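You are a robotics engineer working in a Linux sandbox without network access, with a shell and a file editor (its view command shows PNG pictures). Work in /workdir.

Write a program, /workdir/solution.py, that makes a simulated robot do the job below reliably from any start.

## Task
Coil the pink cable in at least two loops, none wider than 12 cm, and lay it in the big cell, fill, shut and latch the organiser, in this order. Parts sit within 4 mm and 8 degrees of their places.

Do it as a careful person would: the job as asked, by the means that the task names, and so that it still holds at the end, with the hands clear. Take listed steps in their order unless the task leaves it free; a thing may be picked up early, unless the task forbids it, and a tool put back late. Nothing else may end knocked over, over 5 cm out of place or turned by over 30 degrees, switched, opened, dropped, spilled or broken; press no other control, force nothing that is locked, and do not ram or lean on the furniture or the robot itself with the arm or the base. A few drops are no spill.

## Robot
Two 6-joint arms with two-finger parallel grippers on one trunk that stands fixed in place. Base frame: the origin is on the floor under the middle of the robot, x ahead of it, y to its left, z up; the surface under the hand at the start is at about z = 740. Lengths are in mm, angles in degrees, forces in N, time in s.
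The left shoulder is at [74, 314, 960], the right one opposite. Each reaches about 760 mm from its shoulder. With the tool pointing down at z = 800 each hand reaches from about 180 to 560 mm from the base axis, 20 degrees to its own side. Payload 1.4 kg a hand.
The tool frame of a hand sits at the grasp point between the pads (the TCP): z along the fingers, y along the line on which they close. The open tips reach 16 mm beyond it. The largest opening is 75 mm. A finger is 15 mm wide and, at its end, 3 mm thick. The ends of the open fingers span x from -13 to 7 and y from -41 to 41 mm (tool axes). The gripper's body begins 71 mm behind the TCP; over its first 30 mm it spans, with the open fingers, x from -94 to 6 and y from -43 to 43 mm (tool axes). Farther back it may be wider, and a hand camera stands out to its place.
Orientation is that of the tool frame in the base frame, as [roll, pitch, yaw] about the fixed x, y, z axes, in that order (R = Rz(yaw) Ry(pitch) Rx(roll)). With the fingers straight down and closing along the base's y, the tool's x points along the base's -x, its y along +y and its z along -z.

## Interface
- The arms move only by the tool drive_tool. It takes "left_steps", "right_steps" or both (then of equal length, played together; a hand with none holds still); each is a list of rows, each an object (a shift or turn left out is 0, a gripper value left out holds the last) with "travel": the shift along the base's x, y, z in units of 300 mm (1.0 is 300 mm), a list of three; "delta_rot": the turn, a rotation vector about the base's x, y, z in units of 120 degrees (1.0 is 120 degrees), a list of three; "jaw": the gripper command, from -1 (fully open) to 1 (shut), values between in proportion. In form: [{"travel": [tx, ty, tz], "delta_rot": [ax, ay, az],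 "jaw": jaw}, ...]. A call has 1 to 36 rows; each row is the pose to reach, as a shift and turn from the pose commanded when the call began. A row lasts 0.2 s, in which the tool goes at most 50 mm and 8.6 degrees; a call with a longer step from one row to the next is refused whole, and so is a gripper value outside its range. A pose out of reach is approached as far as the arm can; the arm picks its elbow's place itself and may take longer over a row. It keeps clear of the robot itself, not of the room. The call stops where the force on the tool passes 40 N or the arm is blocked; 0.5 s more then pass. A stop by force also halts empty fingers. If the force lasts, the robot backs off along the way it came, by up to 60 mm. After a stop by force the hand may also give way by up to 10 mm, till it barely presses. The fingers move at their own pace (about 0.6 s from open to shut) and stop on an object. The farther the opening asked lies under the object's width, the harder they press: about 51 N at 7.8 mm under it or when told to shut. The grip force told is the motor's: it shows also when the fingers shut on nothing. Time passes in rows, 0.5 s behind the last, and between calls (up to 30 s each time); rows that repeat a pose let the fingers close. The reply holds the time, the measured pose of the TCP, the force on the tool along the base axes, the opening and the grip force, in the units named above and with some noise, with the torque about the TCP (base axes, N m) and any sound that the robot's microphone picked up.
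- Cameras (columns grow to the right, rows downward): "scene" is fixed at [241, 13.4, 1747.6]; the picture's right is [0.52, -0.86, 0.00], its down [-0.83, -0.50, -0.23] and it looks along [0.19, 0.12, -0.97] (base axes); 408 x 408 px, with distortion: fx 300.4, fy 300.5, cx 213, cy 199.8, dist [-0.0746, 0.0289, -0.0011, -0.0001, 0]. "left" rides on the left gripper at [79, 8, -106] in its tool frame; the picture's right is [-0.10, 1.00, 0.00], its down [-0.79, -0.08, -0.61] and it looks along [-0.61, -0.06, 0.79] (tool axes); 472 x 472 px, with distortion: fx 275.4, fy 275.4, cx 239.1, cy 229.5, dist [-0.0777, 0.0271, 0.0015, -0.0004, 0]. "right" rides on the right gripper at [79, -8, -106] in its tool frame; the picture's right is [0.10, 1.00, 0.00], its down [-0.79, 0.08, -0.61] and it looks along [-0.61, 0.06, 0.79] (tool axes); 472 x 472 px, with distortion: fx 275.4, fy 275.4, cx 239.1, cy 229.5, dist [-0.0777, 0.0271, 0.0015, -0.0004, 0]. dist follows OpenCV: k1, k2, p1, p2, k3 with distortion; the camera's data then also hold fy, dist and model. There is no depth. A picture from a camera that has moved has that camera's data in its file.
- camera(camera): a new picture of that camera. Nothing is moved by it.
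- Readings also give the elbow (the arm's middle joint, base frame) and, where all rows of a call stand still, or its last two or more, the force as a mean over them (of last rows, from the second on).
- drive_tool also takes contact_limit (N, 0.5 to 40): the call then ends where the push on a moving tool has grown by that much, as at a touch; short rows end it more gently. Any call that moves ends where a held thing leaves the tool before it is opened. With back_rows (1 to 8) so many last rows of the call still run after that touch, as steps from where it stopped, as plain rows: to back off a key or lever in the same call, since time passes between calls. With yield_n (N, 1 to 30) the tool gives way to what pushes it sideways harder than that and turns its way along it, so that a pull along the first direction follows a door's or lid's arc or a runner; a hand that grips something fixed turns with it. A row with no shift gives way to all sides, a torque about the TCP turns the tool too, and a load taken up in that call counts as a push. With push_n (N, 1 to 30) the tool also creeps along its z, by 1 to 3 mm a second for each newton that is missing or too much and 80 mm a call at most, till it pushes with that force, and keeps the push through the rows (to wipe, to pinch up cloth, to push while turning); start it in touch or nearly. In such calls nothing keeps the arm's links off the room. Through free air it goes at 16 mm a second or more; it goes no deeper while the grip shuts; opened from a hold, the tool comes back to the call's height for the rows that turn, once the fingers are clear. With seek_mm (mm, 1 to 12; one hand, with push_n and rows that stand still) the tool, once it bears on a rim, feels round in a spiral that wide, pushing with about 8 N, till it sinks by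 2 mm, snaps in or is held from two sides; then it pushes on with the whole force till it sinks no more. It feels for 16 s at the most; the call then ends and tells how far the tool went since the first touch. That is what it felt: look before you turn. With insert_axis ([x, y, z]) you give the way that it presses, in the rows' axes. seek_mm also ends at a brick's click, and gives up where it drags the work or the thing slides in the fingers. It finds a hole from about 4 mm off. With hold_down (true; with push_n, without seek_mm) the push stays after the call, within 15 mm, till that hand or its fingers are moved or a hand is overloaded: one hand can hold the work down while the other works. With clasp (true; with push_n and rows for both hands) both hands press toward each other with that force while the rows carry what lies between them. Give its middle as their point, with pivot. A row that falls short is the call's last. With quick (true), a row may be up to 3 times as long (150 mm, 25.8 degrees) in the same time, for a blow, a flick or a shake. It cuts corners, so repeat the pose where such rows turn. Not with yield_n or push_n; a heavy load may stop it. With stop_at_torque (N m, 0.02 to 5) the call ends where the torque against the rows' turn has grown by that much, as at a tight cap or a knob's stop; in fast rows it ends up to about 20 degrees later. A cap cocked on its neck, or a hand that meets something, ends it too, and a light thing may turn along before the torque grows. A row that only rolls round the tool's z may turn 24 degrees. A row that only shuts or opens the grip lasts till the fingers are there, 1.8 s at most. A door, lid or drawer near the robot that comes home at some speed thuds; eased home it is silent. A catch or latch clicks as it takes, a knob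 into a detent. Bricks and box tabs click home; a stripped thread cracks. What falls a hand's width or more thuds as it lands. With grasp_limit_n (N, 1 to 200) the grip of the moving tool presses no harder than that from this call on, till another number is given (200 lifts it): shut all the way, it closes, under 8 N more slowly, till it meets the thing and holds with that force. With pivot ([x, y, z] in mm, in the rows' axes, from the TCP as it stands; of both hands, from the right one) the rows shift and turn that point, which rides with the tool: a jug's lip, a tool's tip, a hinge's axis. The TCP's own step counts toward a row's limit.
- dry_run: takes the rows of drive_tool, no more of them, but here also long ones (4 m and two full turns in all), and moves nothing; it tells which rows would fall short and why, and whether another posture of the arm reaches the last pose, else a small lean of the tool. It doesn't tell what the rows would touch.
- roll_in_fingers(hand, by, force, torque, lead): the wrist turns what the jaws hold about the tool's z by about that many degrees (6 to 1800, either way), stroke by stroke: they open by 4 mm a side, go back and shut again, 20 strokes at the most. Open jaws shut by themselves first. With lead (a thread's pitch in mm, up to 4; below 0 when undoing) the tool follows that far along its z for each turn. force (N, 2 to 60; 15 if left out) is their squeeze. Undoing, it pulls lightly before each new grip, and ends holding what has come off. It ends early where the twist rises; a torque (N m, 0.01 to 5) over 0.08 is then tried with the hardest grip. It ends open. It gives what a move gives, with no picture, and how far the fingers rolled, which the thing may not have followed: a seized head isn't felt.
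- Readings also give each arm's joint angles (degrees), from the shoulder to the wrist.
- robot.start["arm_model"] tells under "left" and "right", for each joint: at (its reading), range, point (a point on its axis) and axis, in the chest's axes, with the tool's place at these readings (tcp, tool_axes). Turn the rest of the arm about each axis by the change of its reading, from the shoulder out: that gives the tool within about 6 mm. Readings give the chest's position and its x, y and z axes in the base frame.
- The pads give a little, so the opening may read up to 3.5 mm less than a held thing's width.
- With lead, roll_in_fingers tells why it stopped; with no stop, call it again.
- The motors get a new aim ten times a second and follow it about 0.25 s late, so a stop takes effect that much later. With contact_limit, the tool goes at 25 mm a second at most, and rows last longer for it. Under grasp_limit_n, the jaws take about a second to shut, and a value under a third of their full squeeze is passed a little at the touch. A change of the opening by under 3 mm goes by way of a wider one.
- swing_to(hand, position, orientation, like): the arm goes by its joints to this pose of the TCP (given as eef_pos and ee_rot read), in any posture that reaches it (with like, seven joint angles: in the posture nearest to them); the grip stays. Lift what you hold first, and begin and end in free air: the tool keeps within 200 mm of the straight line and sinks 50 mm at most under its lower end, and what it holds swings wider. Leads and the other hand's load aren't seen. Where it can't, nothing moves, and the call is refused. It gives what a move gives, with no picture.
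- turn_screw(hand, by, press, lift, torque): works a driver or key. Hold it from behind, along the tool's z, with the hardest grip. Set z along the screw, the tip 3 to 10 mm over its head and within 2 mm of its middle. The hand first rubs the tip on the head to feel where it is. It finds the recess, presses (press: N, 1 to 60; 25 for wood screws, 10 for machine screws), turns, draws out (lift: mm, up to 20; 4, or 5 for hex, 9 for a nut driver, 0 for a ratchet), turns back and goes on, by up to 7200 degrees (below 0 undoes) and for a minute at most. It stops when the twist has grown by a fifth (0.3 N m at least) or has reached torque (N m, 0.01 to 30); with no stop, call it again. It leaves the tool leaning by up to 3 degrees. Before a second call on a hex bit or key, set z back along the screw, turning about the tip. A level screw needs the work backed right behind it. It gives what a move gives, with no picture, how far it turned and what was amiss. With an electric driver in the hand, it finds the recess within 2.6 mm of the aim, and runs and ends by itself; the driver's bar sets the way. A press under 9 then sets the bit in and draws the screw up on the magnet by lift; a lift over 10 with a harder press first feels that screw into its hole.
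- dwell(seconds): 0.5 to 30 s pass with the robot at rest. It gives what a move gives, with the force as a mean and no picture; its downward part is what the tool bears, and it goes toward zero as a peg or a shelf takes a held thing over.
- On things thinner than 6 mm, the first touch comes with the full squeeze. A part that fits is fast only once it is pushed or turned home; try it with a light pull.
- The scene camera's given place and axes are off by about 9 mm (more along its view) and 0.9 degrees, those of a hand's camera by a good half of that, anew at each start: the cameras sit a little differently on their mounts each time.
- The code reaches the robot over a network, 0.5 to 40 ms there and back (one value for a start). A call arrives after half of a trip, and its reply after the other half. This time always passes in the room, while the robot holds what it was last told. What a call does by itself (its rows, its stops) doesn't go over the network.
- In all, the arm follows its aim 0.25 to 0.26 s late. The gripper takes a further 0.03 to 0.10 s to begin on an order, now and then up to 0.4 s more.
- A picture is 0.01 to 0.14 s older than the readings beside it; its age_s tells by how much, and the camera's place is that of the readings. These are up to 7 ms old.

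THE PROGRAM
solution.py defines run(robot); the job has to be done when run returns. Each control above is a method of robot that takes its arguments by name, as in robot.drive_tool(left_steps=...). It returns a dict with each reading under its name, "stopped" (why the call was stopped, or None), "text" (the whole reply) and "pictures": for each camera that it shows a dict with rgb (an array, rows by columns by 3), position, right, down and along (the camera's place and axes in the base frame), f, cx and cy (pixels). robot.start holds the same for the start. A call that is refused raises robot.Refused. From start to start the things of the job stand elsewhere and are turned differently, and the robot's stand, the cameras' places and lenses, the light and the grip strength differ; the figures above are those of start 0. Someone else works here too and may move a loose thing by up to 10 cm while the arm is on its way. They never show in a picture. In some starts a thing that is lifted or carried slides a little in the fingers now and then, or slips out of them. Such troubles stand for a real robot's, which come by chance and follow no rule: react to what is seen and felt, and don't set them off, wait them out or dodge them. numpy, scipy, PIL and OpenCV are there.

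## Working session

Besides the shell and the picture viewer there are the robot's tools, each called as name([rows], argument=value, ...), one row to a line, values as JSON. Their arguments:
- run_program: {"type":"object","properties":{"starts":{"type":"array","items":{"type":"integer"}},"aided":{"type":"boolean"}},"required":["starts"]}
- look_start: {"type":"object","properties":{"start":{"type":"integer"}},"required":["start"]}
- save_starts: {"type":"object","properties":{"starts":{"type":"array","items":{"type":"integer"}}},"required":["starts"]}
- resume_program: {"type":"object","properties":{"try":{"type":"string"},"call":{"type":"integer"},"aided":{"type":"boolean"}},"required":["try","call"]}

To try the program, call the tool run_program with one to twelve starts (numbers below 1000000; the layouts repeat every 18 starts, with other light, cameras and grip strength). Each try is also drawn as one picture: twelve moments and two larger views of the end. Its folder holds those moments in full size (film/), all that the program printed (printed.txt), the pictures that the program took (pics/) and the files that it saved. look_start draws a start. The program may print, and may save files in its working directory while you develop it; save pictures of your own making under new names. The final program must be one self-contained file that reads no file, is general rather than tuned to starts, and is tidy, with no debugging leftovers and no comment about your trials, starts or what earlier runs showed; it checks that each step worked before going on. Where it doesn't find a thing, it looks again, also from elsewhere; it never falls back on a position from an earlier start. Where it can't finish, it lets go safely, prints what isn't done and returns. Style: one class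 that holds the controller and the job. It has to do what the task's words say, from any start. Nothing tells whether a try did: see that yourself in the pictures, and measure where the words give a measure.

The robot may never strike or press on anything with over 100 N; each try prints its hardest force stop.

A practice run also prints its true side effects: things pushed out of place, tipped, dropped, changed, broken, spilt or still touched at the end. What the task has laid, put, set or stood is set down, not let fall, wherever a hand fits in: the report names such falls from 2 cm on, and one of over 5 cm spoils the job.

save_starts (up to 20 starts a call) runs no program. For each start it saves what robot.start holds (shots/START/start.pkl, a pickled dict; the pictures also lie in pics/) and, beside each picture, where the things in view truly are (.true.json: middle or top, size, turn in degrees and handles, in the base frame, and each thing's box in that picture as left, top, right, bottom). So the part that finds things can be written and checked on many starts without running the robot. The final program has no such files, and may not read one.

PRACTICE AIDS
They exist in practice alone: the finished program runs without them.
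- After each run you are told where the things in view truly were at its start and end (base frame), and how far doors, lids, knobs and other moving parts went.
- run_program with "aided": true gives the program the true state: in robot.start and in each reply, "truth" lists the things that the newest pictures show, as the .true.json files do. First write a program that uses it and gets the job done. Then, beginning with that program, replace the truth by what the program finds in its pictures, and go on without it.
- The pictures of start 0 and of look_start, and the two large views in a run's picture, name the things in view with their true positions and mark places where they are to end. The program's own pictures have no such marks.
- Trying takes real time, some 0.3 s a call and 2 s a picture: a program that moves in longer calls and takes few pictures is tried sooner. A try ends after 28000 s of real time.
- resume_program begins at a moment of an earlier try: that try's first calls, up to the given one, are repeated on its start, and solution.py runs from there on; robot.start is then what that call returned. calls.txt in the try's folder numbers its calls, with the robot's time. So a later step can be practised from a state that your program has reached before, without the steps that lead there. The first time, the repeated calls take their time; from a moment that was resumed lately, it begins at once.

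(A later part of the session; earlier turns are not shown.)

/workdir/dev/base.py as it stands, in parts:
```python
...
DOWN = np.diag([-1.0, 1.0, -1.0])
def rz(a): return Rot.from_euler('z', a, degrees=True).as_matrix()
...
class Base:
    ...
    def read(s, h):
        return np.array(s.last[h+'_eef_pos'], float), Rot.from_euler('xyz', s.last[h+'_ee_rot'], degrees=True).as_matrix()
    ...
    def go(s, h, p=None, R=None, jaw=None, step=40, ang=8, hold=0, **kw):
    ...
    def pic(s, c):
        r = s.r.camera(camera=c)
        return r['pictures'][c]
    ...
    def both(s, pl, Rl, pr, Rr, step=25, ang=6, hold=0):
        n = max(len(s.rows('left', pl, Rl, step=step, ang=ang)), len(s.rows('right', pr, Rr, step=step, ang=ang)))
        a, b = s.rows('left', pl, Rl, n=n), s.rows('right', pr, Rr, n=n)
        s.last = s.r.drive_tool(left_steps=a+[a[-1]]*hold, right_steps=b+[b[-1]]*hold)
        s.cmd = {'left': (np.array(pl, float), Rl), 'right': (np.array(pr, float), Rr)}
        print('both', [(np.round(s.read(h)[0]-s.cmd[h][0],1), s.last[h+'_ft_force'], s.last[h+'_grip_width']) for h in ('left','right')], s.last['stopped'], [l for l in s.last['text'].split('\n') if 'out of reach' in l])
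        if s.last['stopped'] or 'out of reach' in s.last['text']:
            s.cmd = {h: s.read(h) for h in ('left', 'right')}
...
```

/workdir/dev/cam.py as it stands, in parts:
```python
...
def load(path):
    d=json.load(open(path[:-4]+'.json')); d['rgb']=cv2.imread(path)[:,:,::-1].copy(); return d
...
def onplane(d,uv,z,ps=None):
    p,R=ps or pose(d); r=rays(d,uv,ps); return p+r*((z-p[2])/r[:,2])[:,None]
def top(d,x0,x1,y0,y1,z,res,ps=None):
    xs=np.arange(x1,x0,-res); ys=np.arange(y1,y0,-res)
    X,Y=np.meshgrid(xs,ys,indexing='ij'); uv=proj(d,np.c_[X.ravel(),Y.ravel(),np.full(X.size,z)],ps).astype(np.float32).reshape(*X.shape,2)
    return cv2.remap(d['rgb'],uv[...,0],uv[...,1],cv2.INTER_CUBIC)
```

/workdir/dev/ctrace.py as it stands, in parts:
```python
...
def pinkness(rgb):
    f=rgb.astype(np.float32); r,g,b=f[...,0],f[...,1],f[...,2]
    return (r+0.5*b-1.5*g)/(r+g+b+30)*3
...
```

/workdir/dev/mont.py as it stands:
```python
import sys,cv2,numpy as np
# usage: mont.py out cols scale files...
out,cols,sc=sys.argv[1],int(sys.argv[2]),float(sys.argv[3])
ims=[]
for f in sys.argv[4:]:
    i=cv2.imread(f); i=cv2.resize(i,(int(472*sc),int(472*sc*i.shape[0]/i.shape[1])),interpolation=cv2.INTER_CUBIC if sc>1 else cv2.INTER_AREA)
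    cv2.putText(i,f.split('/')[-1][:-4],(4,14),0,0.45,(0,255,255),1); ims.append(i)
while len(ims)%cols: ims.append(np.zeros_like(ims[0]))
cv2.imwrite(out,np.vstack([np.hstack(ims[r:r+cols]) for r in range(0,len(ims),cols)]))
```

View /workdir/v/a.png

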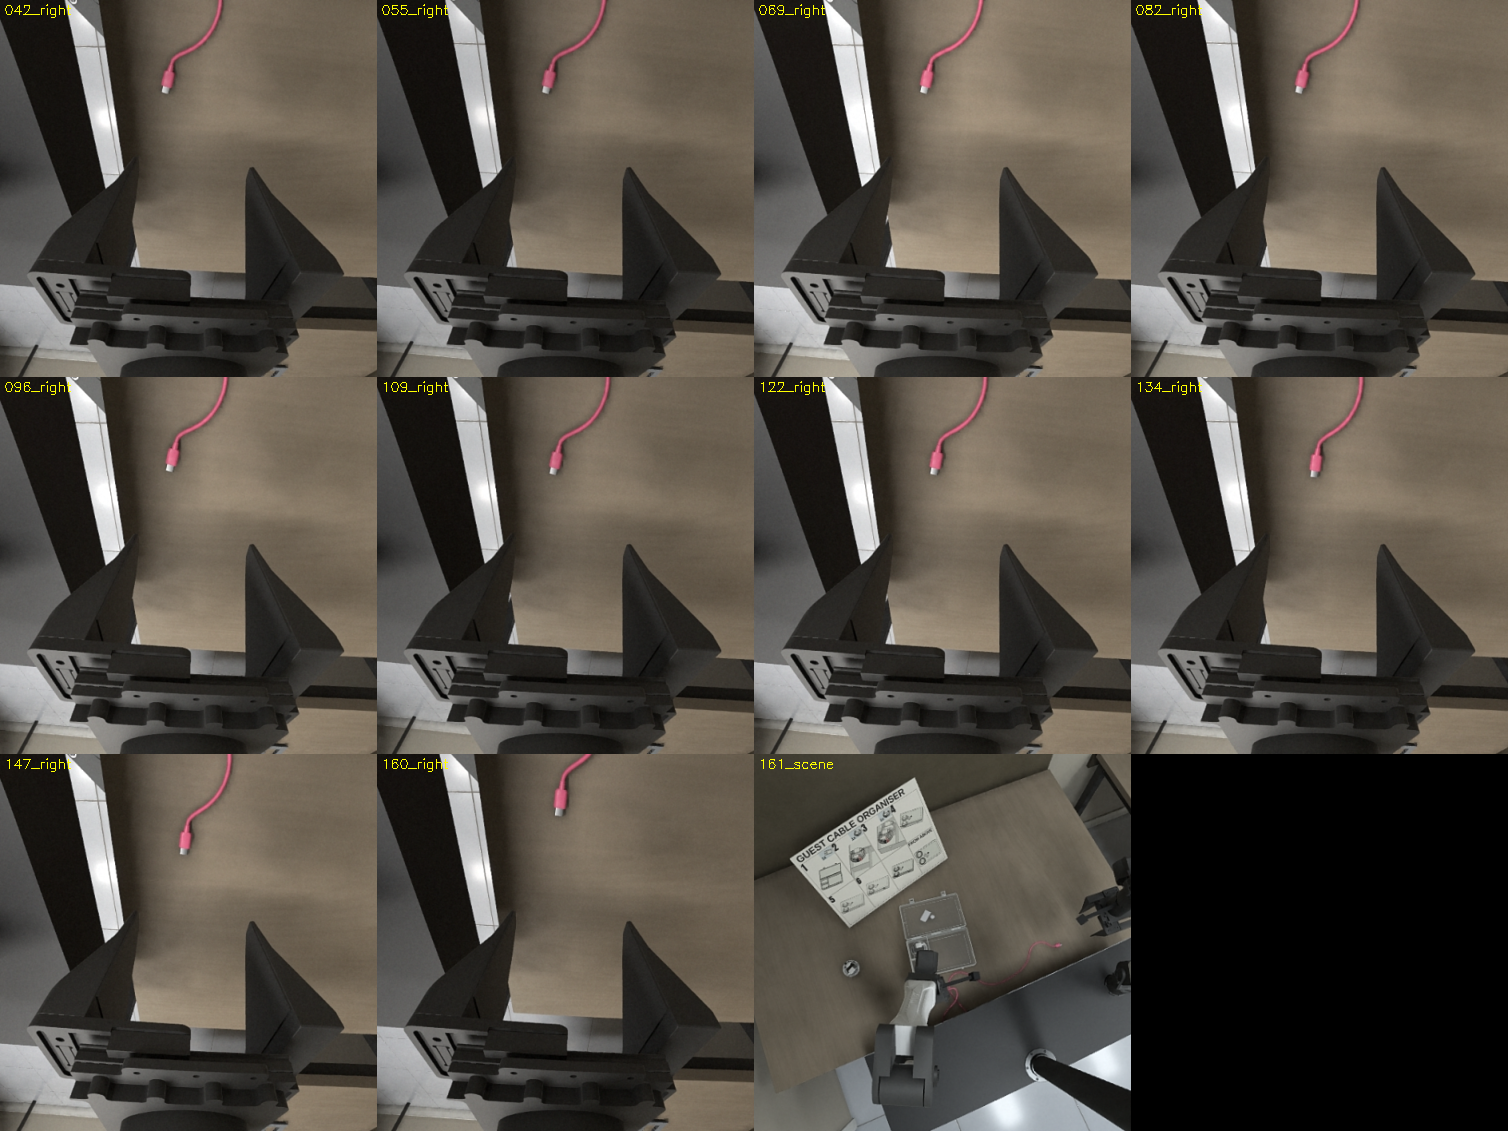

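```bash
cd /workdir; ls dev runs; cat dev/base.py; cat dev/cam.py
```

```text
dev:
base.py
cal1.py
cal2.py
cam.py
ctrace.py
kin.py
mont.py
rod.py

runs:
002_start4
003_start1
004_start1
005_start1
006_start13
007_start13
008_start13
009_start13
010_start13
import numpy as np, cv2, time
from scipy.spatial.transform import Rotation as Rot

DOWN = np.diag([-1.0, 1.0, -1.0])
def rz(a): return Rot.from_euler('z', a, degrees=True).as_matrix()
def ry(a): return Rot.from_euler('y', a, degrees=True).as_matrix()
def rx(a): return Rot.from_euler('x', a, degrees=True).as_matrix()

class Base:
    def __init__(s, robot):
        s.r = robot
        s.last = robot.start
        s.cmd = {h: s.read(h) for h in ('left', 'right')}
    def read(s, h):
        return np.array(s.last[h+'_eef_pos'], float), Rot.from_euler('xyz', s.last[h+'_ee_rot'], degrees=True).as_matrix()
    def rows(s, h, p, R, n=None, jaw=None, step=40, ang=8):
        p0, R0 = s.cmd[h]
        d = np.asarray(p, float) - p0
        rv = Rot.from_matrix(R @ R0.T).as_rotvec(degrees=True)
        n = n or int(max(1, np.ceil(np.linalg.norm(d)/step), np.ceil(np.linalg.norm(rv)/ang)))
        out = []
        for i in range(1, n+1):
            r = {'travel': list(d*i/n/300), 'delta_rot': list(rv*i/n/120)}
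            if jaw is not None: r['jaw'] = jaw
            out.append(r)
        return out
    def go(s, h, p=None, R=None, jaw=None, step=40, ang=8, hold=0, **kw):
        p = s.cmd[h][0] if p is None else np.asarray(p, float)
        R = s.cmd[h][1] if R is None else R
        rows = s.rows(h, p, R, jaw=jaw, step=step, ang=ang)
        rows += [rows[-1]]*hold
        s.last = s.r.drive_tool(**{h+'_steps': rows}, **kw)
        s.cmd[h] = (p, R)
        q, Q = s.read(h)
        print(h, 'cmd', np.round(p,1), 'err', np.round(q-p,1), 'rot', np.round(Rot.from_matrix(Q@R.T).as_rotvec(degrees=True),1), 'F', s.last[h+'_ft_force'], 'w', s.last[h+'_grip_width'], s.last['stopped'], 't', s.last['t'])
        if s.last['stopped'] or 'out of reach' in s.last['text']:
            print([l for l in s.last['text'].split('\n') if 'out of reach' in l])
            s.cmd[h] = (q, Q)
        return s.last
    def pic(s, c):
        r = s.r.camera(camera=c)
        return r['pictures'][c]
    def truth(s, name, src=None):
        return [t for t in (src or s.r.start)['truth'] if t['name'] == name]
    def both(s, pl, Rl, pr, Rr, step=25, ang=6, hold=0):
        n = max(len(s.rows('left', pl, Rl, step=step, ang=ang)), len(s.rows('right', pr, Rr, step=step, ang=ang)))
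        a, b = s.rows('left', pl, Rl, n=n), s.rows('right', pr, Rr, n=n)
        s.last = s.r.drive_tool(left_steps=a+[a[-1]]*hold, right_steps=b+[b[-1]]*hold)
        s.cmd = {'left': (np.array(pl, float), Rl), 'right': (np.array(pr, float), Rr)}
        print('both', [(np.round(s.read(h)[0]-s.cmd[h][0],1), s.last[h+'_ft_force'], s.last[h+'_grip_width']) for h in ('left','right')], s.last['stopped'], [l for l in s.last['text'].split('\n') if 'out of reach' in l])
        if s.last['stopped'] or 'out of reach' in s.last['text']:
            s.cmd = {h: s.read(h) for h in ('left', 'right')}
    def grab(s, h, g, R):
        s.go(h, [g[0], g[1], 800], R, jaw=0, hold=1)
        s.go(h, [g[0], g[1], 748], R, step=15, hold=1)
        s.go(h, jaw=1, hold=3)
import numpy as np, cv2, json
def load(path):
    d=json.load(open(path[:-4]+'.json')); d['rgb']=cv2.imread(path)[:,:,::-1].copy(); return d
def K(d): return np.array([[d['f'],0,d['cx']],[0,d['fy'],d['cy']],[0,0,1.]])
def pose(d): return np.array(d['position'],float), np.array([d['right'],d['down'],d['along']],float).T
def proj(d,P,ps=None):
    p,R=ps or pose(d); q=(np.atleast_2d(P)-p)@R
    return cv2.projectPoints(q.astype(float),np.zeros(3),np.zeros(3),K(d),np.array(d['dist'],float))[0].reshape(-1,2)
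def rays(d,uv,ps=None):
    p,R=ps or pose(d); n=cv2.undistortPoints(np.array(uv,float).reshape(-1,1,2),K(d),np.array(d['dist'],float)).reshape(-1,2)
    return np.c_[n,np.ones(len(n))]@R.T
def onplane(d,uv,z,ps=None):
    p,R=ps or pose(d); r=rays(d,uv,ps); return p+r*((z-p[2])/r[:,2])[:,None]
def top(d,x0,x1,y0,y1,z,res,ps=None):
    xs=np.arange(x1,x0,-res); ys=np.arange(y1,y0,-res)
    X,Y=np.meshgrid(xs,ys,indexing='ij'); uv=proj(d,np.c_[X.ravel(),Y.ravel(),np.full(X.size,z)],ps).astype(np.float32).reshape(*X.shape,2)
    return cv2.remap(d['rgb'],uv[...,0],uv[...,1],cv2.INTER_CUBIC)
```

```bash
cd /workdir; cat dev/rod.py; cat dev/kin.py; cat dev/ctrace.py; ls start0/pics shots/0 shots/0/pics
```

```text
import numpy as np, mujoco, cv2
from scipy.spatial.transform import Rotation as Rot
from scipy.interpolate import splprep, splev
def resample(P,n):
    P=np.asarray(P,float); s=np.r_[0,np.cumsum(np.linalg.norm(np.diff(P,axis=0),axis=1))]
    t=np.linspace(0,s[-1],n); return np.c_[[np.interp(t,s,P[:,k]) for k in range(P.shape[1])]].T
def smooth(P,n=400):
    t,u=splprep(np.asarray(P,float).T,s=0); return np.array(splev(np.linspace(0,1,n),t)).T
def quat(R): return Rot.from_matrix(R).as_quat()[[3,0,1,2]]
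class Rod:
    """shape: 2D polyline (mm) from the wide plug's back to the small plug's back. z=0 is the table."""
    def __init__(s,shape,Lgb=80,gj=0.7,mu=0.6,mub=0.4,ky=1/45,mw=0.2,ms=0.08,n=44,L=885,box=None,dt=0.002,keep=1.0):
        P=resample(shape,n+1); e=np.diff(P,axis=0); a=np.unwrap(np.arctan2(e[:,1],e[:,0]))
        a=np.r_[a[0],a,a[-1]]; l=L/n/1000; rho=0.02; EI=rho*9.81*(Lgb/1000)**3; s.EI=EI
        s.n=n; s.l=l; s.ky=ky*1000*l
        lens=np.r_[0.038,np.full(n,l),0.028]; s.lens=lens; mid=(n+2)//2; s.mid=mid
        k=EI/l; dmp=k*0.02; arm=max(k*dt*dt*1.0,2e-8)
        def geom(i,sg):
            c=sg*lens[i]/2
            if i==0: return f'<geom type="box" pos="{c} 0 0" size="0.019 0.0075 0.004" mass="{mw*rho}"/>'
            if i==n+1: return f'<geom type="box" pos="{c} 0 0" size="0.014 0.0055 0.003" mass="{ms*rho}"/>'
            return f'<geom type="capsule" fromto="0 0 0 {sg*lens[i]} 0 0" size="0.0019" mass="{rho*l}"/>'
        def J(i): return ''.join(f'<joint name="{ax}{i}" axis="{v}" stiffness="{k*g}" damping="{dmp*g}" armature="{arm}"/>' for ax,v,g in (('z','0 0 1',1),('y','0 1 0',1),('x','1 0 0',gj)))
        fw=''.join(f'<body name="b{i}" pos="{lens[i-1]} 0 0">{J(i)}{geom(i,1)}' for i in range(mid+1,n+2))+'</body>'*(n+1-mid)
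        bw=''.join(f'<body name="b{i}" pos="{0 if i==mid-1 else -lens[i+1]} 0 0">{J(i)}{geom(i,-1)}' for i in range(mid-1,-1,-1))+'</body>'*mid
        B=''
        if box is not None:
            w=lambda x,y,sx,sy,z=.0135,sz=.0135: f'<geom type="box" pos="{x} {y} {z}" size="{sx} {sy} {sz}" friction="{mub}" priority="2" contype="1" conaffinity="0"/>'
            B=f'<body pos="{box[0]/1000} {box[1]/1000} 0" euler="0 0 {box[2]}">'+w(0,.0335,.064,.1015,-.003,.005)+w(.063,.0335,.001,.1015)+w(-.063,.0335,.001,.1015)+w(0,-.067,.064,.001)+w(0,.067,.064,.001)+w(0,.134,.064,.001)+w(0,.1,.001,.033)+w(.031,.1,.028,.028,.012,.01)+\
              f'<geom type="box" pos="0.131 .0335 .0165" euler="0 8.4 0" size=".065 .1015 .002" friction="{mub}" priority="2" contype="1" conaffinity="0"/></body>'
        H=''.join(f'<body name="h{h}" mocap="true" pos="0 0 2"/>'+''.join(f'<body name="f{h}{j}" mocap="true" pos="0 {j} 3"><geom type="box" size="0.005 0.002 0.03" pos="0 0 0.03" friction="0.8" priority="3" contype="1" conaffinity="0"/></body>' for j in (0,1)) for h in (0,1))
        E=''.join(f'<weld name="w{h}_{i}" body1="h{h}" body2="b{i}" active="false" solref="0.004 1" solimp="0.999 0.9999 0.001" torquescale="0.05"/>' for h in (0,1) for i in range(n+2))
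        xml=f'''<mujoco><option timestep="{dt}" integrator="implicitfast" cone="elliptic" impratio="10" tolerance="1e-6" iterations="20" jacobian="sparse"/>
<default><geom friction="{mu}" solref="0.005 1" solimp="0.97 0.995 0.001"/></default>
<worldbody><geom type="plane" size="2 2 .1" priority="1" contype="1" conaffinity="0"/>{B}{H}<body name="b{mid}"><freejoint/>{geom(mid,1)}{fw}{bw}</body></worldbody><equality>{E}</equality></mujoco>'''
        s.m=m=mujoco.MjModel.from_xml_string(xml); s.d=d=mujoco.MjData(m); s.box=box
        s.bid=np.array([m.body(f'b{i}').id for i in range(n+2)])
        ids=[i for i in range(n+2) if i!=mid]
        s.qz=np.array([m.joint(f'z{i}').qposadr[0] for i in ids]); s.qy=s.qz+1; s.qx=s.qz+2
        ang=np.array([a[i]-a[i-1] if i>mid else a[i]-a[i+1] for i in ids])
        d.qpos[s.qz]=ang; m.qpos_spring[s.qz]=ang*keep
        d.qpos[:3]=[*(P[mid-1]/1000),0.004]; d.qpos[3:7]=[np.cos(a[mid]/2),0,0,np.sin(a[mid]/2)]
        s.hand=[None,None]; s.log=[]; s.hp=[None,None]
        s.run(0.3)
    def pts(s):
        X=s.d.xpos[s.bid]; A=s.d.xmat[s.bid].reshape(-1,3,3)[:,:,0]; m=s.mid
        return 1000*np.vstack([X[:m]-A[:m]*s.lens[:m,None],X[m:],X[-1]+A[-1]*s.lens[-1]])
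    def seg(s,i):
        P=s.pts(); return (P[i]+P[i+1])/2, s.d.xmat[s.bid[i]].reshape(3,3).copy()
    def plastic(s):
        q,r=s.d.qpos,s.m.qpos_spring; dz,dy=q[s.qz]-r[s.qz],q[s.qy]-r[s.qy]; n=np.hypot(dz,dy)+1e-9
        f=np.maximum(0,1-s.ky/n); r[s.qz]+=f*dz; r[s.qy]+=f*dy
    def run(s,T,fn=None):
        n=max(1,int(round(T/s.m.opt.timestep)))
        for k in range(n):
            if fn: fn((k+1)/n)
            mujoco.mj_step(s.m,s.d)
            if k%10==0: s.plastic()
    def setp(s,h,p,R):
        s.hp[h]=(np.array(p,float),R); s.d.mocap_pos[3*h]=np.array(p)/1000; s.d.mocap_quat[3*h]=quat(R)
    def grab(s,h,segs,p=None,R=None):
        segs=np.atleast_1d(segs); c,Rs=s.seg(segs[0])
        if p is None: p=c
        if R is None: R=Rot.from_euler('z',np.arctan2(Rs[1,0],Rs[0,0])).as_matrix()
        s.setp(h,p,R)
        for i in segs:
            e=s.m.equality(f'w{h}_{i}').id; b=s.bid[i]; Rb=s.d.xmat[b].reshape(3,3); c=s.seg(i)[0]/1000
            s.m.eq_data[e,:3]=Rb.T@(c-s.d.xpos[b]); s.m.eq_data[e,3:6]=R.T@(c-np.array(p)/1000); s.m.eq_data[e,6:10]=quat(R.T@Rb); s.d.eq_active[e]=1
    def release(s,h):
        s.d.eq_active[h*(s.n+2):(h+1)*(s.n+2)]=0; s.hp[h]=None
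    def move(s,T,*tg):
        """tg: (h, p, rotvec degrees)"""
        st=[(h,s.hp[h][0],np.array(p,float),s.hp[h][1],np.radians(rv)) for h,p,rv in tg]
        def fn(u):
            for h,p0,p1,R0,rv in st: s.setp(h,p0+(p1-p0)*u,Rot.from_rotvec(rv*u).as_matrix()@R0)
        s.run(T,fn)
    def snap(s,t=''): s.log.append((t,s.pts(),[None if h is None else h[0].copy() for h in s.hp]))
def draw(log,box=None,c=(0,0),span=400,size=260,cols=6):
    ims=[]
    for t,P,H in log:
        k=size/span; im=np.full((size+size//2,size,3),245,np.uint8)
        tp=lambda p:(int((size/2-(p[1]-c[1])*k)*16),int((size/2-(p[0]-c[0])*k)*16)); sd=lambda p:(tp(p)[0],int((size*1.5-4-p[2]*k)*16))
        if box is not None:
            R=Rot.from_euler('z',box[2],degrees=True).as_matrix()[:2,:2]
            Q=np.array([[62,66],[62,-66],[-62,-66],[-62,66]])@R.T+box[:2]
            cv2.polylines(im,[np.int32([tp(q) for q in Q])],True,(90,90,90),1,cv2.LINE_AA,4)
            cv2.rectangle(im,sd([0,box[1]+66,27]),sd([0,box[1]-66,0]),(90,90,90),1,cv2.LINE_AA,4)
        for i in np.argsort(P[1:,2]+P[:-1,2]):
            z=(P[i,2]+P[i+1,2])/2; col=(140,60,230) if z<12 else (0,150,230) if z<27 else (200,120,0)
            w=4 if i==0 else 3 if i==len(P)-2 else 1
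            cv2.line(im,tp(P[i]),tp(P[i+1]),col,w,cv2.LINE_AA,4); cv2.line(im,sd(P[i]),sd(P[i+1]),col,w,cv2.LINE_AA,4)
        for h in H:
            if h is not None: cv2.circle(im,tp(h),60,(0,140,0),1,cv2.LINE_AA,4)
        cv2.putText(im,str(t),(3,12),0,0.4,(0,0,0),1); im[:,-1]=0; im[-1]=0; ims.append(im)
    while len(ims)%cols: ims.append(np.zeros_like(ims[0]))
    return np.vstack([np.hstack(ims[r:r+cols]) for r in range(0,len(ims),cols)])
px1=[(292,130),(290,155),(285,180),(268,205),(240,217),(200,221),(160,218),(125,225),(95,245),(78,275),(68,310),(57,410),(64,455),(85,495),(125,522),(170,538),(260,555),(340,565),(400,568),(450,562),(490,548),(520,520),(545,472),(555,420),(558,360),(555,320),(538,287),(510,265),(465,254),(420,240),(396,218),(386,190),(386,160),(390,138)]
S1=smooth([(543-v*.6,-83-u*.6) for u,v in px1])
px13=[(68,138),(55,163),(44,188),(22,202),(0,212),(-17,235),(-14,263),(0,283),(30,314),(62,337),(100,346),(140,342),(200,318),(260,293),(300,272),(320,238),(314,202),(285,178),(235,164),(200,168),(175,187),(155,210),(132,219),(113,210),(109,188),(120,168)]
S13=smooth([(533-v,12-u) for u,v in px13])
import numpy as np
from scipy.spatial.transform import Rotation as Rot
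def rodr(a,t):
    x,y,z=a; K=np.array([[0,-z,y],[z,0,-x],[-y,x,0]]); return np.eye(3)+np.sin(t)*K+(1-np.cos(t))*K@K
class Arm:
    def __init__(s,m,chest):
        idx=[0,1,3,4,5,6]
        s.at=np.array(m['at'])[idx]; s.lo,s.hi=np.array(m['range'])[idx].T
        s.pt=np.array(m['point'])[idx]+chest; s.ax=np.array(m['axis'])[idx]; s.ax/=np.linalg.norm(s.ax,axis=1)[:,None]
        s.tcp=np.array(m['tcp'])+chest; s.R=Rot.from_matrix(np.array(m['tool_axes']).T).as_matrix()
    def fk(s,q,jac=False):
        R=np.eye(3); t=np.zeros(3); P=[];A=[]
        for i in range(6):
            P.append(R@s.pt[i]+t); A.append(R@s.ax[i])
            Q=rodr(s.ax[i],np.radians(q[i]-s.at[i])); t=R@(s.pt[i]-Q@s.pt[i])+t; R=R@Q
        p=R@s.tcp+t; R=R@s.R
        if not jac: return p,R
        P=np.array(P);A=np.array(A)
        return p,R,np.vstack([np.cross(A,p-P).T,A.T*150]),P
    def ik(s,p,R,q=None,margin=1.0):
        q=np.array(s.at if q is None else q,float)
        for it in range(60):
            p1,R1,J,_=s.fk(q,True)
            e=np.r_[p-p1,Rot.from_matrix(R@R1.T).as_rotvec()*150]
            n=np.linalg.norm(e)
            if n<0.2: break
            if n>100: e*=100/n
            q=np.clip(q+np.degrees(np.linalg.solve(J.T@J+25*np.eye(6),J.T@e)),s.lo+margin,s.hi-margin)
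        return q,n
import numpy as np, cv2
from scipy import ndimage as ndi
def pinkness(rgb):
    f=rgb.astype(np.float32); r,g,b=f[...,0],f[...,1],f[...,2]
    return (r+0.5*b-1.5*g)/(r+g+b+30)*3
def follow(P,p,d,step=3.0,w=2.0,thr=0.35,maxn=2000):
    out=[np.array(p,float)]; d=np.array(d,float)/np.linalg.norm(d)
    for k in range(maxn):
        a=np.arctan2(d[1],d[0])+np.radians(np.arange(-35,36,2.5))
        D=np.c_[np.cos(a),np.sin(a)]
        sc=sum(ndi.map_coordinates(P,(out[-1]+D*step*m).T[::-1],order=1) for m in (1,1.5,2))/3
        i=np.argmax(sc-0.02*np.abs(np.arange(-35,36,2.5))/35)
        if sc[i]<thr: break
        d=D[i]; out.append(out[-1]+d*step)
    return np.array(out)
shots/0:
pics
start.pkl

shots/0/pics:
000_left.json
000_left.png
000_left.true.json
000_right.json
000_right.png
000_right.true.json
000_scene.json
000_scene.png
000_scene.true.json

start0/pics:
000_left.json
000_left.png
000_right.json
000_right.png
000_scene.json
000_scene.png
```

View /workdir/start0/pics/000_scene.png

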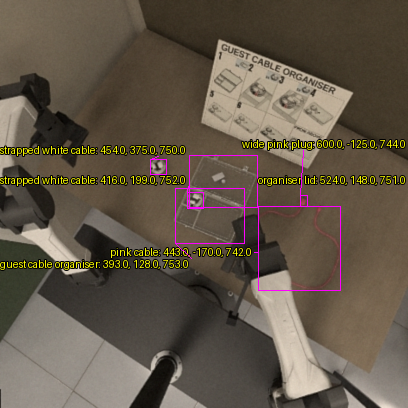

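View /workdir/runs/010_start13/film.png

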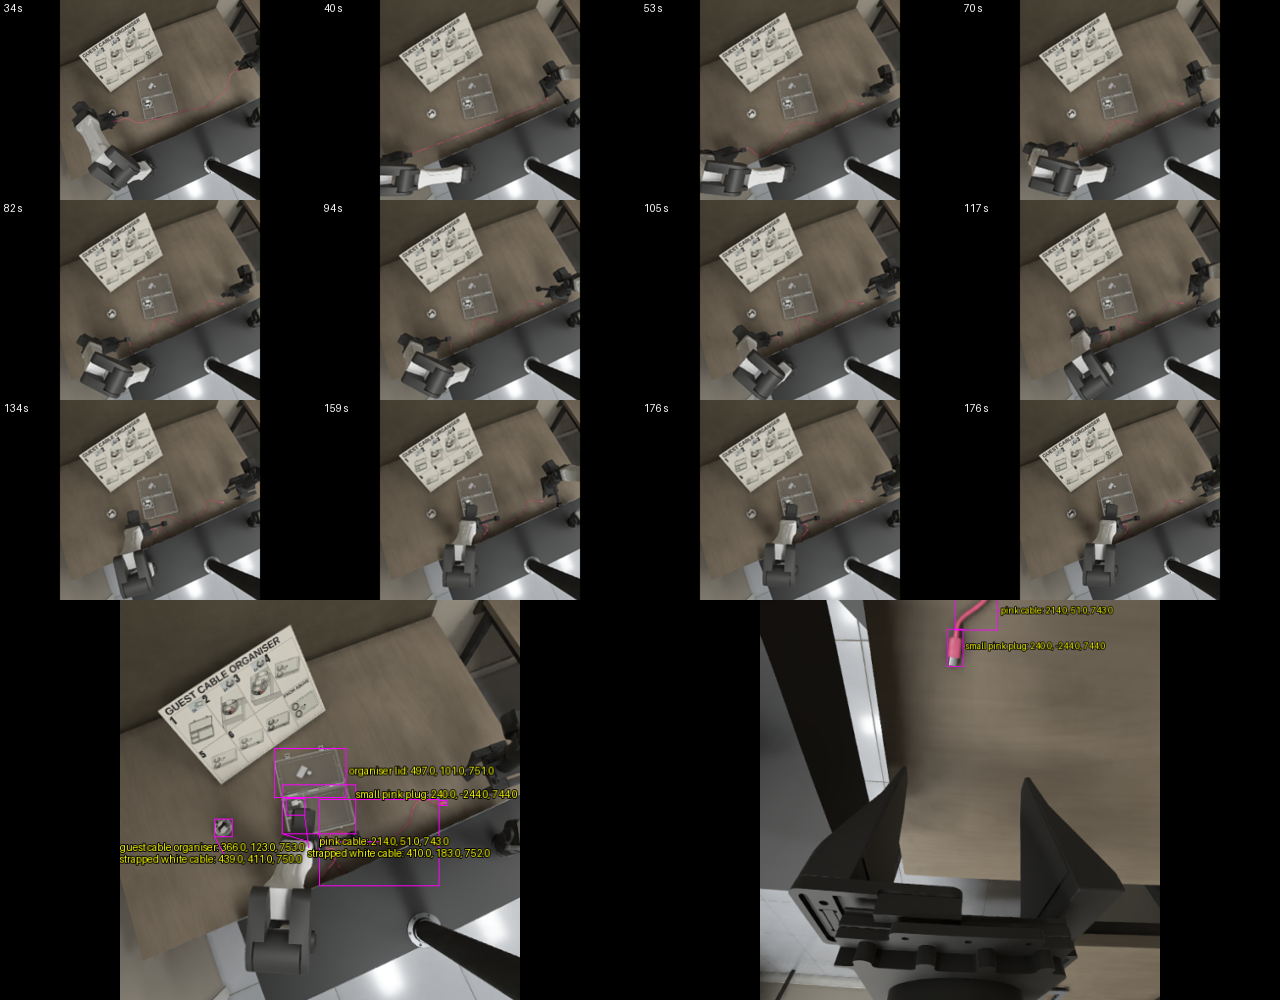

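```bash
cd /workdir; cat shots/13/pics/000_scene.true.json | head -c 3500; echo; sed -n '/^def run/,$p' solution.py
```

```text
{"time_s": 0.0, "things": [{"name": "pink cable", "centre": [277.0, -136.0, 742.0], "corners": [[317.0, -302.0, 742.0], [386.0, -59.0, 744.0], [253.0, 20.0, 742.0], [243.0, -282.0, 742.0]], "top_z": 744.0, "box": [239, 174, 343, 249]}, {"name": "big cell", "top": [363.0, 90.0, 742.0], "size": [132.0, 124.0], "yaw": -100.0}, {"name": "guest cable organiser", "centre": [366.0, 123.0, 753.0], "size": [203.0, 132.0, 27.0], "yaw": -100.0, "tilt": 0, "foot_top_z": [740.0, 767.0], "box": [165, 187, 240, 243]}, {"name": "strapped white cable", "centre": [410.0, 183.0, 752.0], "size": [56.0, 56.0, 20.0], "yaw": -100.0, "tilt": 0, "foot_top_z": [742.0, 762.0], "box": [169, 202, 188, 221]}, {"name": "strapped white cable", "centre": [439.0, 411.0, 750.0], "size": [56.0, 56.0, 20.0], "yaw": 117.0, "tilt": 0, "foot_top_z": [740.0, 760.0], "box": [96, 223, 114, 241]}, {"name": "small pink plug", "centre": [364.0, -117.0, 743.0], "size": [11.0, 6.0, 28.0], "yaw": -127.0, "tilt": 90, "foot_top_z": [740.0, 746.0]}, {"name": "wide pink plug", "centre": [401.0, -70.0, 744.0], "size": [15.0, 8.0, 38.0], "yaw": -127.0, "tilt": 90, "foot_top_z": [740.0, 748.0], "box": [252, 176, 258, 188]}, {"name": "organiser lid", "centre": [497.0, 101.0, 751.0], "handles": [[559.0, 90.0, 744.0]], "moves": "turns", "axis": [0.17, 0.99, 0.0], "pivot": [433.0, 111.0, 767.0], "now": 188.4, "shut_open": [0.0, 200.0], "box": [158, 151, 230, 202]}]}
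def run(robot):
    s = Base(robot)
    X = 250; Y = -300; PHI = 80; STEP = 75
    span = 915
    def bend(span, phi):
        s.both([X,Y+span+10,800], rz(90)@DOWN, [X,Y,765], rz(-90)@DOWN, hold=1)
        span = np.linalg.norm(s.read('left')[0]-s.read('right')[0]); print('span', span)
        s.go('right', R=rz(-90+phi)@DOWN, hold=1)
        s.both([X,Y+span-5,800], rz(90)@DOWN, [X,Y,752], rz(-90+phi-25)@DOWN)
        s.go('right', jaw=0.3, hold=2)
        s.go('right', [X,Y,800], step=25)
        return span
    span = bend(span, 100)
    for k in range(9):
        s.go('right', [X,Y+20,860], rz(-90)@DOWN, jaw=-1)
        d = s.pic('right')
        uv = np.argwhere(pinkness(d['rgb'])>0.5)[:,::-1]; P = onplane(d, uv, 745)
        def at(y):
            Q = P[np.abs(P[:,1]-y)<3]; return Q[Q[:,0] < Q[:,0].min()+6].mean(0)
        a, b = at(Y+STEP-10), at(Y+STEP+10); g = (a+b)/2
        yaw = np.degrees(np.arctan2(*(a-b)[[1,0]])); print('grasp', g, yaw)
        R = rz(yaw)@DOWN
        s.go('right', [g[0],g[1],790], R, jaw=0.3)
        s.go('right', [g[0],g[1],749], R, step=15, hold=1)
        s.go('right', jaw=1, hold=2)
        s.go('right', [g[0],g[1],765])
        span = bend(span-STEP, PHI)
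    s.go('right', [X,Y-20,860], rz(-90)@DOWN, jaw=-1); s.pic('right'); s.pic('scene')
    print(' '*1500)
```

```bash
cd /workdir
cat dev/base.py dev/cam.py dev/ctrace.py > solution.py; cat >> solution.py <<'E'
def run(robot):
    s = Base(robot)
    X = 255; Y = -300; STEP = 70
    def look():
        s.go('right', [X+10,Y+30,880], rz(0)@DOWN, jaw=-1, hold=1); return s.pic('right')
    def bend(span, phi):
        s.both([X,Y+span+12,775], rz(90)@DOWN, [X,Y,758], rz(-90)@DOWN, hold=1)
        span = np.linalg.norm(s.read('left')[0]-s.read('right')[0]); print('span', span)
        s.go('right', R=rz(-90+phi)@DOWN, hold=1)
        s.pic('right')
        s.both([X,Y+span-25,770], rz(90)@DOWN, [X,Y,752], rz(-90+phi-10)@DOWN)
        s.go('right', jaw=0.2, hold=2)
        s.go('right', [X,Y,800], step=25)
        return span
    span = bend(915, 100)
    for k in range(4):
        d = look()
        uv = np.argwhere(pinkness(d['rgb'])>0.5)[:,::-1]; P = onplane(d, uv, 743)
        yy = Y+STEP+(25 if k==0 else 15)
        def at(y):
            Q = P[np.abs(P[:,1]-y)<3]; return Q[Q[:,0] < Q[:,0].min()+6].mean(0)
        a, b = at(yy-10), at(yy+10); g = (a+b)/2
        yaw = np.clip(np.degrees(np.arctan2(*(a-b)[[1,0]])), -95, -50); print('grasp', g, yaw)
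        R = rz(yaw)@DOWN
        s.go('right', [g[0],g[1],790], R, jaw=0.1)
        s.go('right', [g[0],g[1],747], R, step=15, hold=1)
        s.go('right', jaw=1, hold=3)
        s.go('right', [g[0],g[1],762])
        span = bend(span-STEP, 100)
    look()
    print(' '*1500)
E
```

```text
(no output)
```

resume_program(try="006_start13", call=26, aided=true)

```text
start 13: the program ran to its end; ended at 108 s after 56 calls; force stops 0; side effects: guest lead a is still touched; picture: runs/011_start13/film.png
truly, at the start (base frame, mm): pink cable middle [277.0, -136.0, 742.0]; big cell top [363.0, 90.0, 742.0], turned -100.0 degrees; guest cable organiser middle [366.0, 123.0, 753.0], turned -100.0 degrees; strapped white cable middle [410.0, 183.0, 752.0], turned -100.0 degrees; strapped white cable middle [439.0, 411.0, 750.0], turned 117.0 degrees; small pink plug middle [364.0, -117.0, 743.0], turned -127.0 degrees; wide pink plug middle [401.0, -70.0, 744.0], turned -127.0 degrees; organiser lid middle [497.0, 101.0, 751.0], turned to 188.4 degrees (shut 0.0, open 200.0)
truly, at the end (base frame, mm): pink cable middle [285.0, -90.0, 745.0]; big cell top [363.0, 90.0, 742.0], turned -100.0 degrees; guest cable organiser middle [366.0, 123.0, 753.0], turned -100.0 degrees; strapped white cable middle [410.0, 183.0, 752.0], turned -100.0 degrees; strapped white cable middle [439.0, 411.0, 750.0], turned 117.0 degrees; wide pink plug middle [258.0, 298.0, 764.0], turned -3.0 degrees; small pink plug middle [396.0, -154.0, 744.0], turned 33.0 degrees; organiser lid middle [497.0, 101.0, 751.0], turned to 188.4 degrees (shut 0.0, open 200.0)
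truly, parts that move: organiser lid turns from 0 (shut) to 200 (open) degrees: 188.4 at the start, 188.4 to 188.4 on the way, 188.4 at the end; right organiser latch turns from 0 (shut) to 110 (open) degrees: 88 at the start, 88 to 88 on the way, 88 at the end
7. ] err [ 4.9 -1.5  9.6] rot [ 0.5 -0.5  1.4] F [-1.9, -2.6, 11.7] w 33.4 None t 96.5
right cmd [ 226.6 -215.   747. ] err [12.5  0.   9.1] rot [ 0.8 -1.8  1.2] F [-1.1, -1.0, 6.1] w 1.9 None t 98.1
right cmd [ 226.6 -215.   762. ] err [ 0.6 -3.   3. ] rot [0.3 0.6 1.1] F [0.1, 0.3, -1.4] w 1.9 None t 98.8
both [(array([-2.7, -8.4,  3.4]), [0.5, -3.6, -1.5], 14.4), (array([-2.8,  7.1,  5.2]), [-1.0, 3.8, 1.1], 1.9)] None []
span 614.6879696236132
right cmd [ 255. -300.  758.] err [ 2.5 12.5  5.2] rot [ 4.1  0.2 -0.2] F [-0.6, 3.7, 0.3] w 1.5 None t 103.7
both [(array([ 3.5, -0.7,  4.6]), [1.0, 0.6, -0.3], 14.4), (array([2.9, 0.1, 5.7]), [1.6, 0.5, -0.2], 1.5)] None []
right cmd [ 255. -300.  752.] err [3.  0.  5.7] rot [0.5 0.  1.6] F [0.5, 0.6, 0.9] w 29.6 None t 106.2
right cmd [ 255. -300.  800.] err [ 0.  -0.5  0.9] rot [0.5 0.8 1.6] F [1.7, 1.0, -1.5] w 29.6 None t 107.1
right cmd [ 265. -270.  880.] err [ 0.5 -2.7 -1.2] rot [0.4 0.7 1.3] F [0.6, -0.1, -0.2] w 74.9 None t 108.5
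```

```bash
cd /workdir; ls runs/011_start13/pics | grep png | tr '\n' ' '; python dev/mont.py v/a.png 5 0.65 $(ls runs/011_start13/pics/*right.png | tail -10); grep -E "span|grasp" runs/011_start13/printed.txt
```

```text
033_scene.png 037_right.png 042_right.png 051_right.png 057_right.png 066_right.png 071_right.png 080_right.png 086_right.png 095_right.png 101_right.png span 912.5718656631926
grasp [ 268.09442857 -204.76858727  743.        ] -68.00228523027769
span 836.2190323115111
grasp [ 221.208741   -215.05781318  743.        ] -73.35076988930706
span 764.7982544436147
grasp [ 241.71774992 -214.9219564   743.        ] -75.41592921741206
span 687.9705589630997
grasp [ 226.61909814 -215.02401528  743.        ] -85.9332447887457
span 614.6879696236132
```

View /workdir/v/a.png

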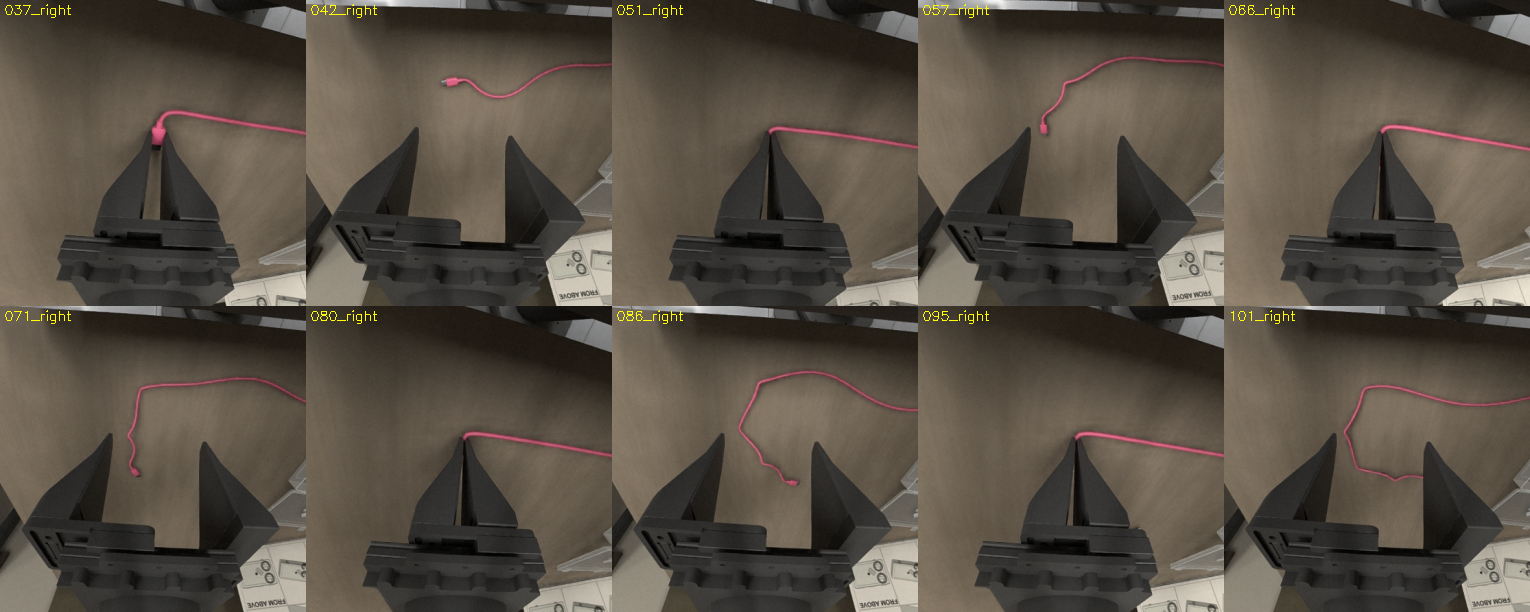

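```bash
cd /workdir; cat > /tmp/r.py <<'E'
import sys; sys.path.insert(0,'dev')
from cam import *
ims=[]
for n in ('042','057','071','086','101'):
    d=load(f'runs/011_start13/pics/{n}_right.png'); im=top(d,170,430,-370,-50,742,0.8)[:,:,::-1].copy()
    for x in range(200,430,50): cv2.line(im,(0,int((430-x)/.8)),(6,int((430-x)/.8)),(0,255,255))
    ims.append(im)
d=load('runs/011_start13/pics/080_right.png'); ims.append(cv2.resize(d['rgb'][150:260,200:335,::-1],(400,325),interpolation=cv2.INTER_CUBIC))
cv2.imwrite('v/a.png',np.vstack([np.hstack(ims[:3]),np.hstack(ims[3:])]))
E
python /tmp/r.py
```

```text
(no output)
```

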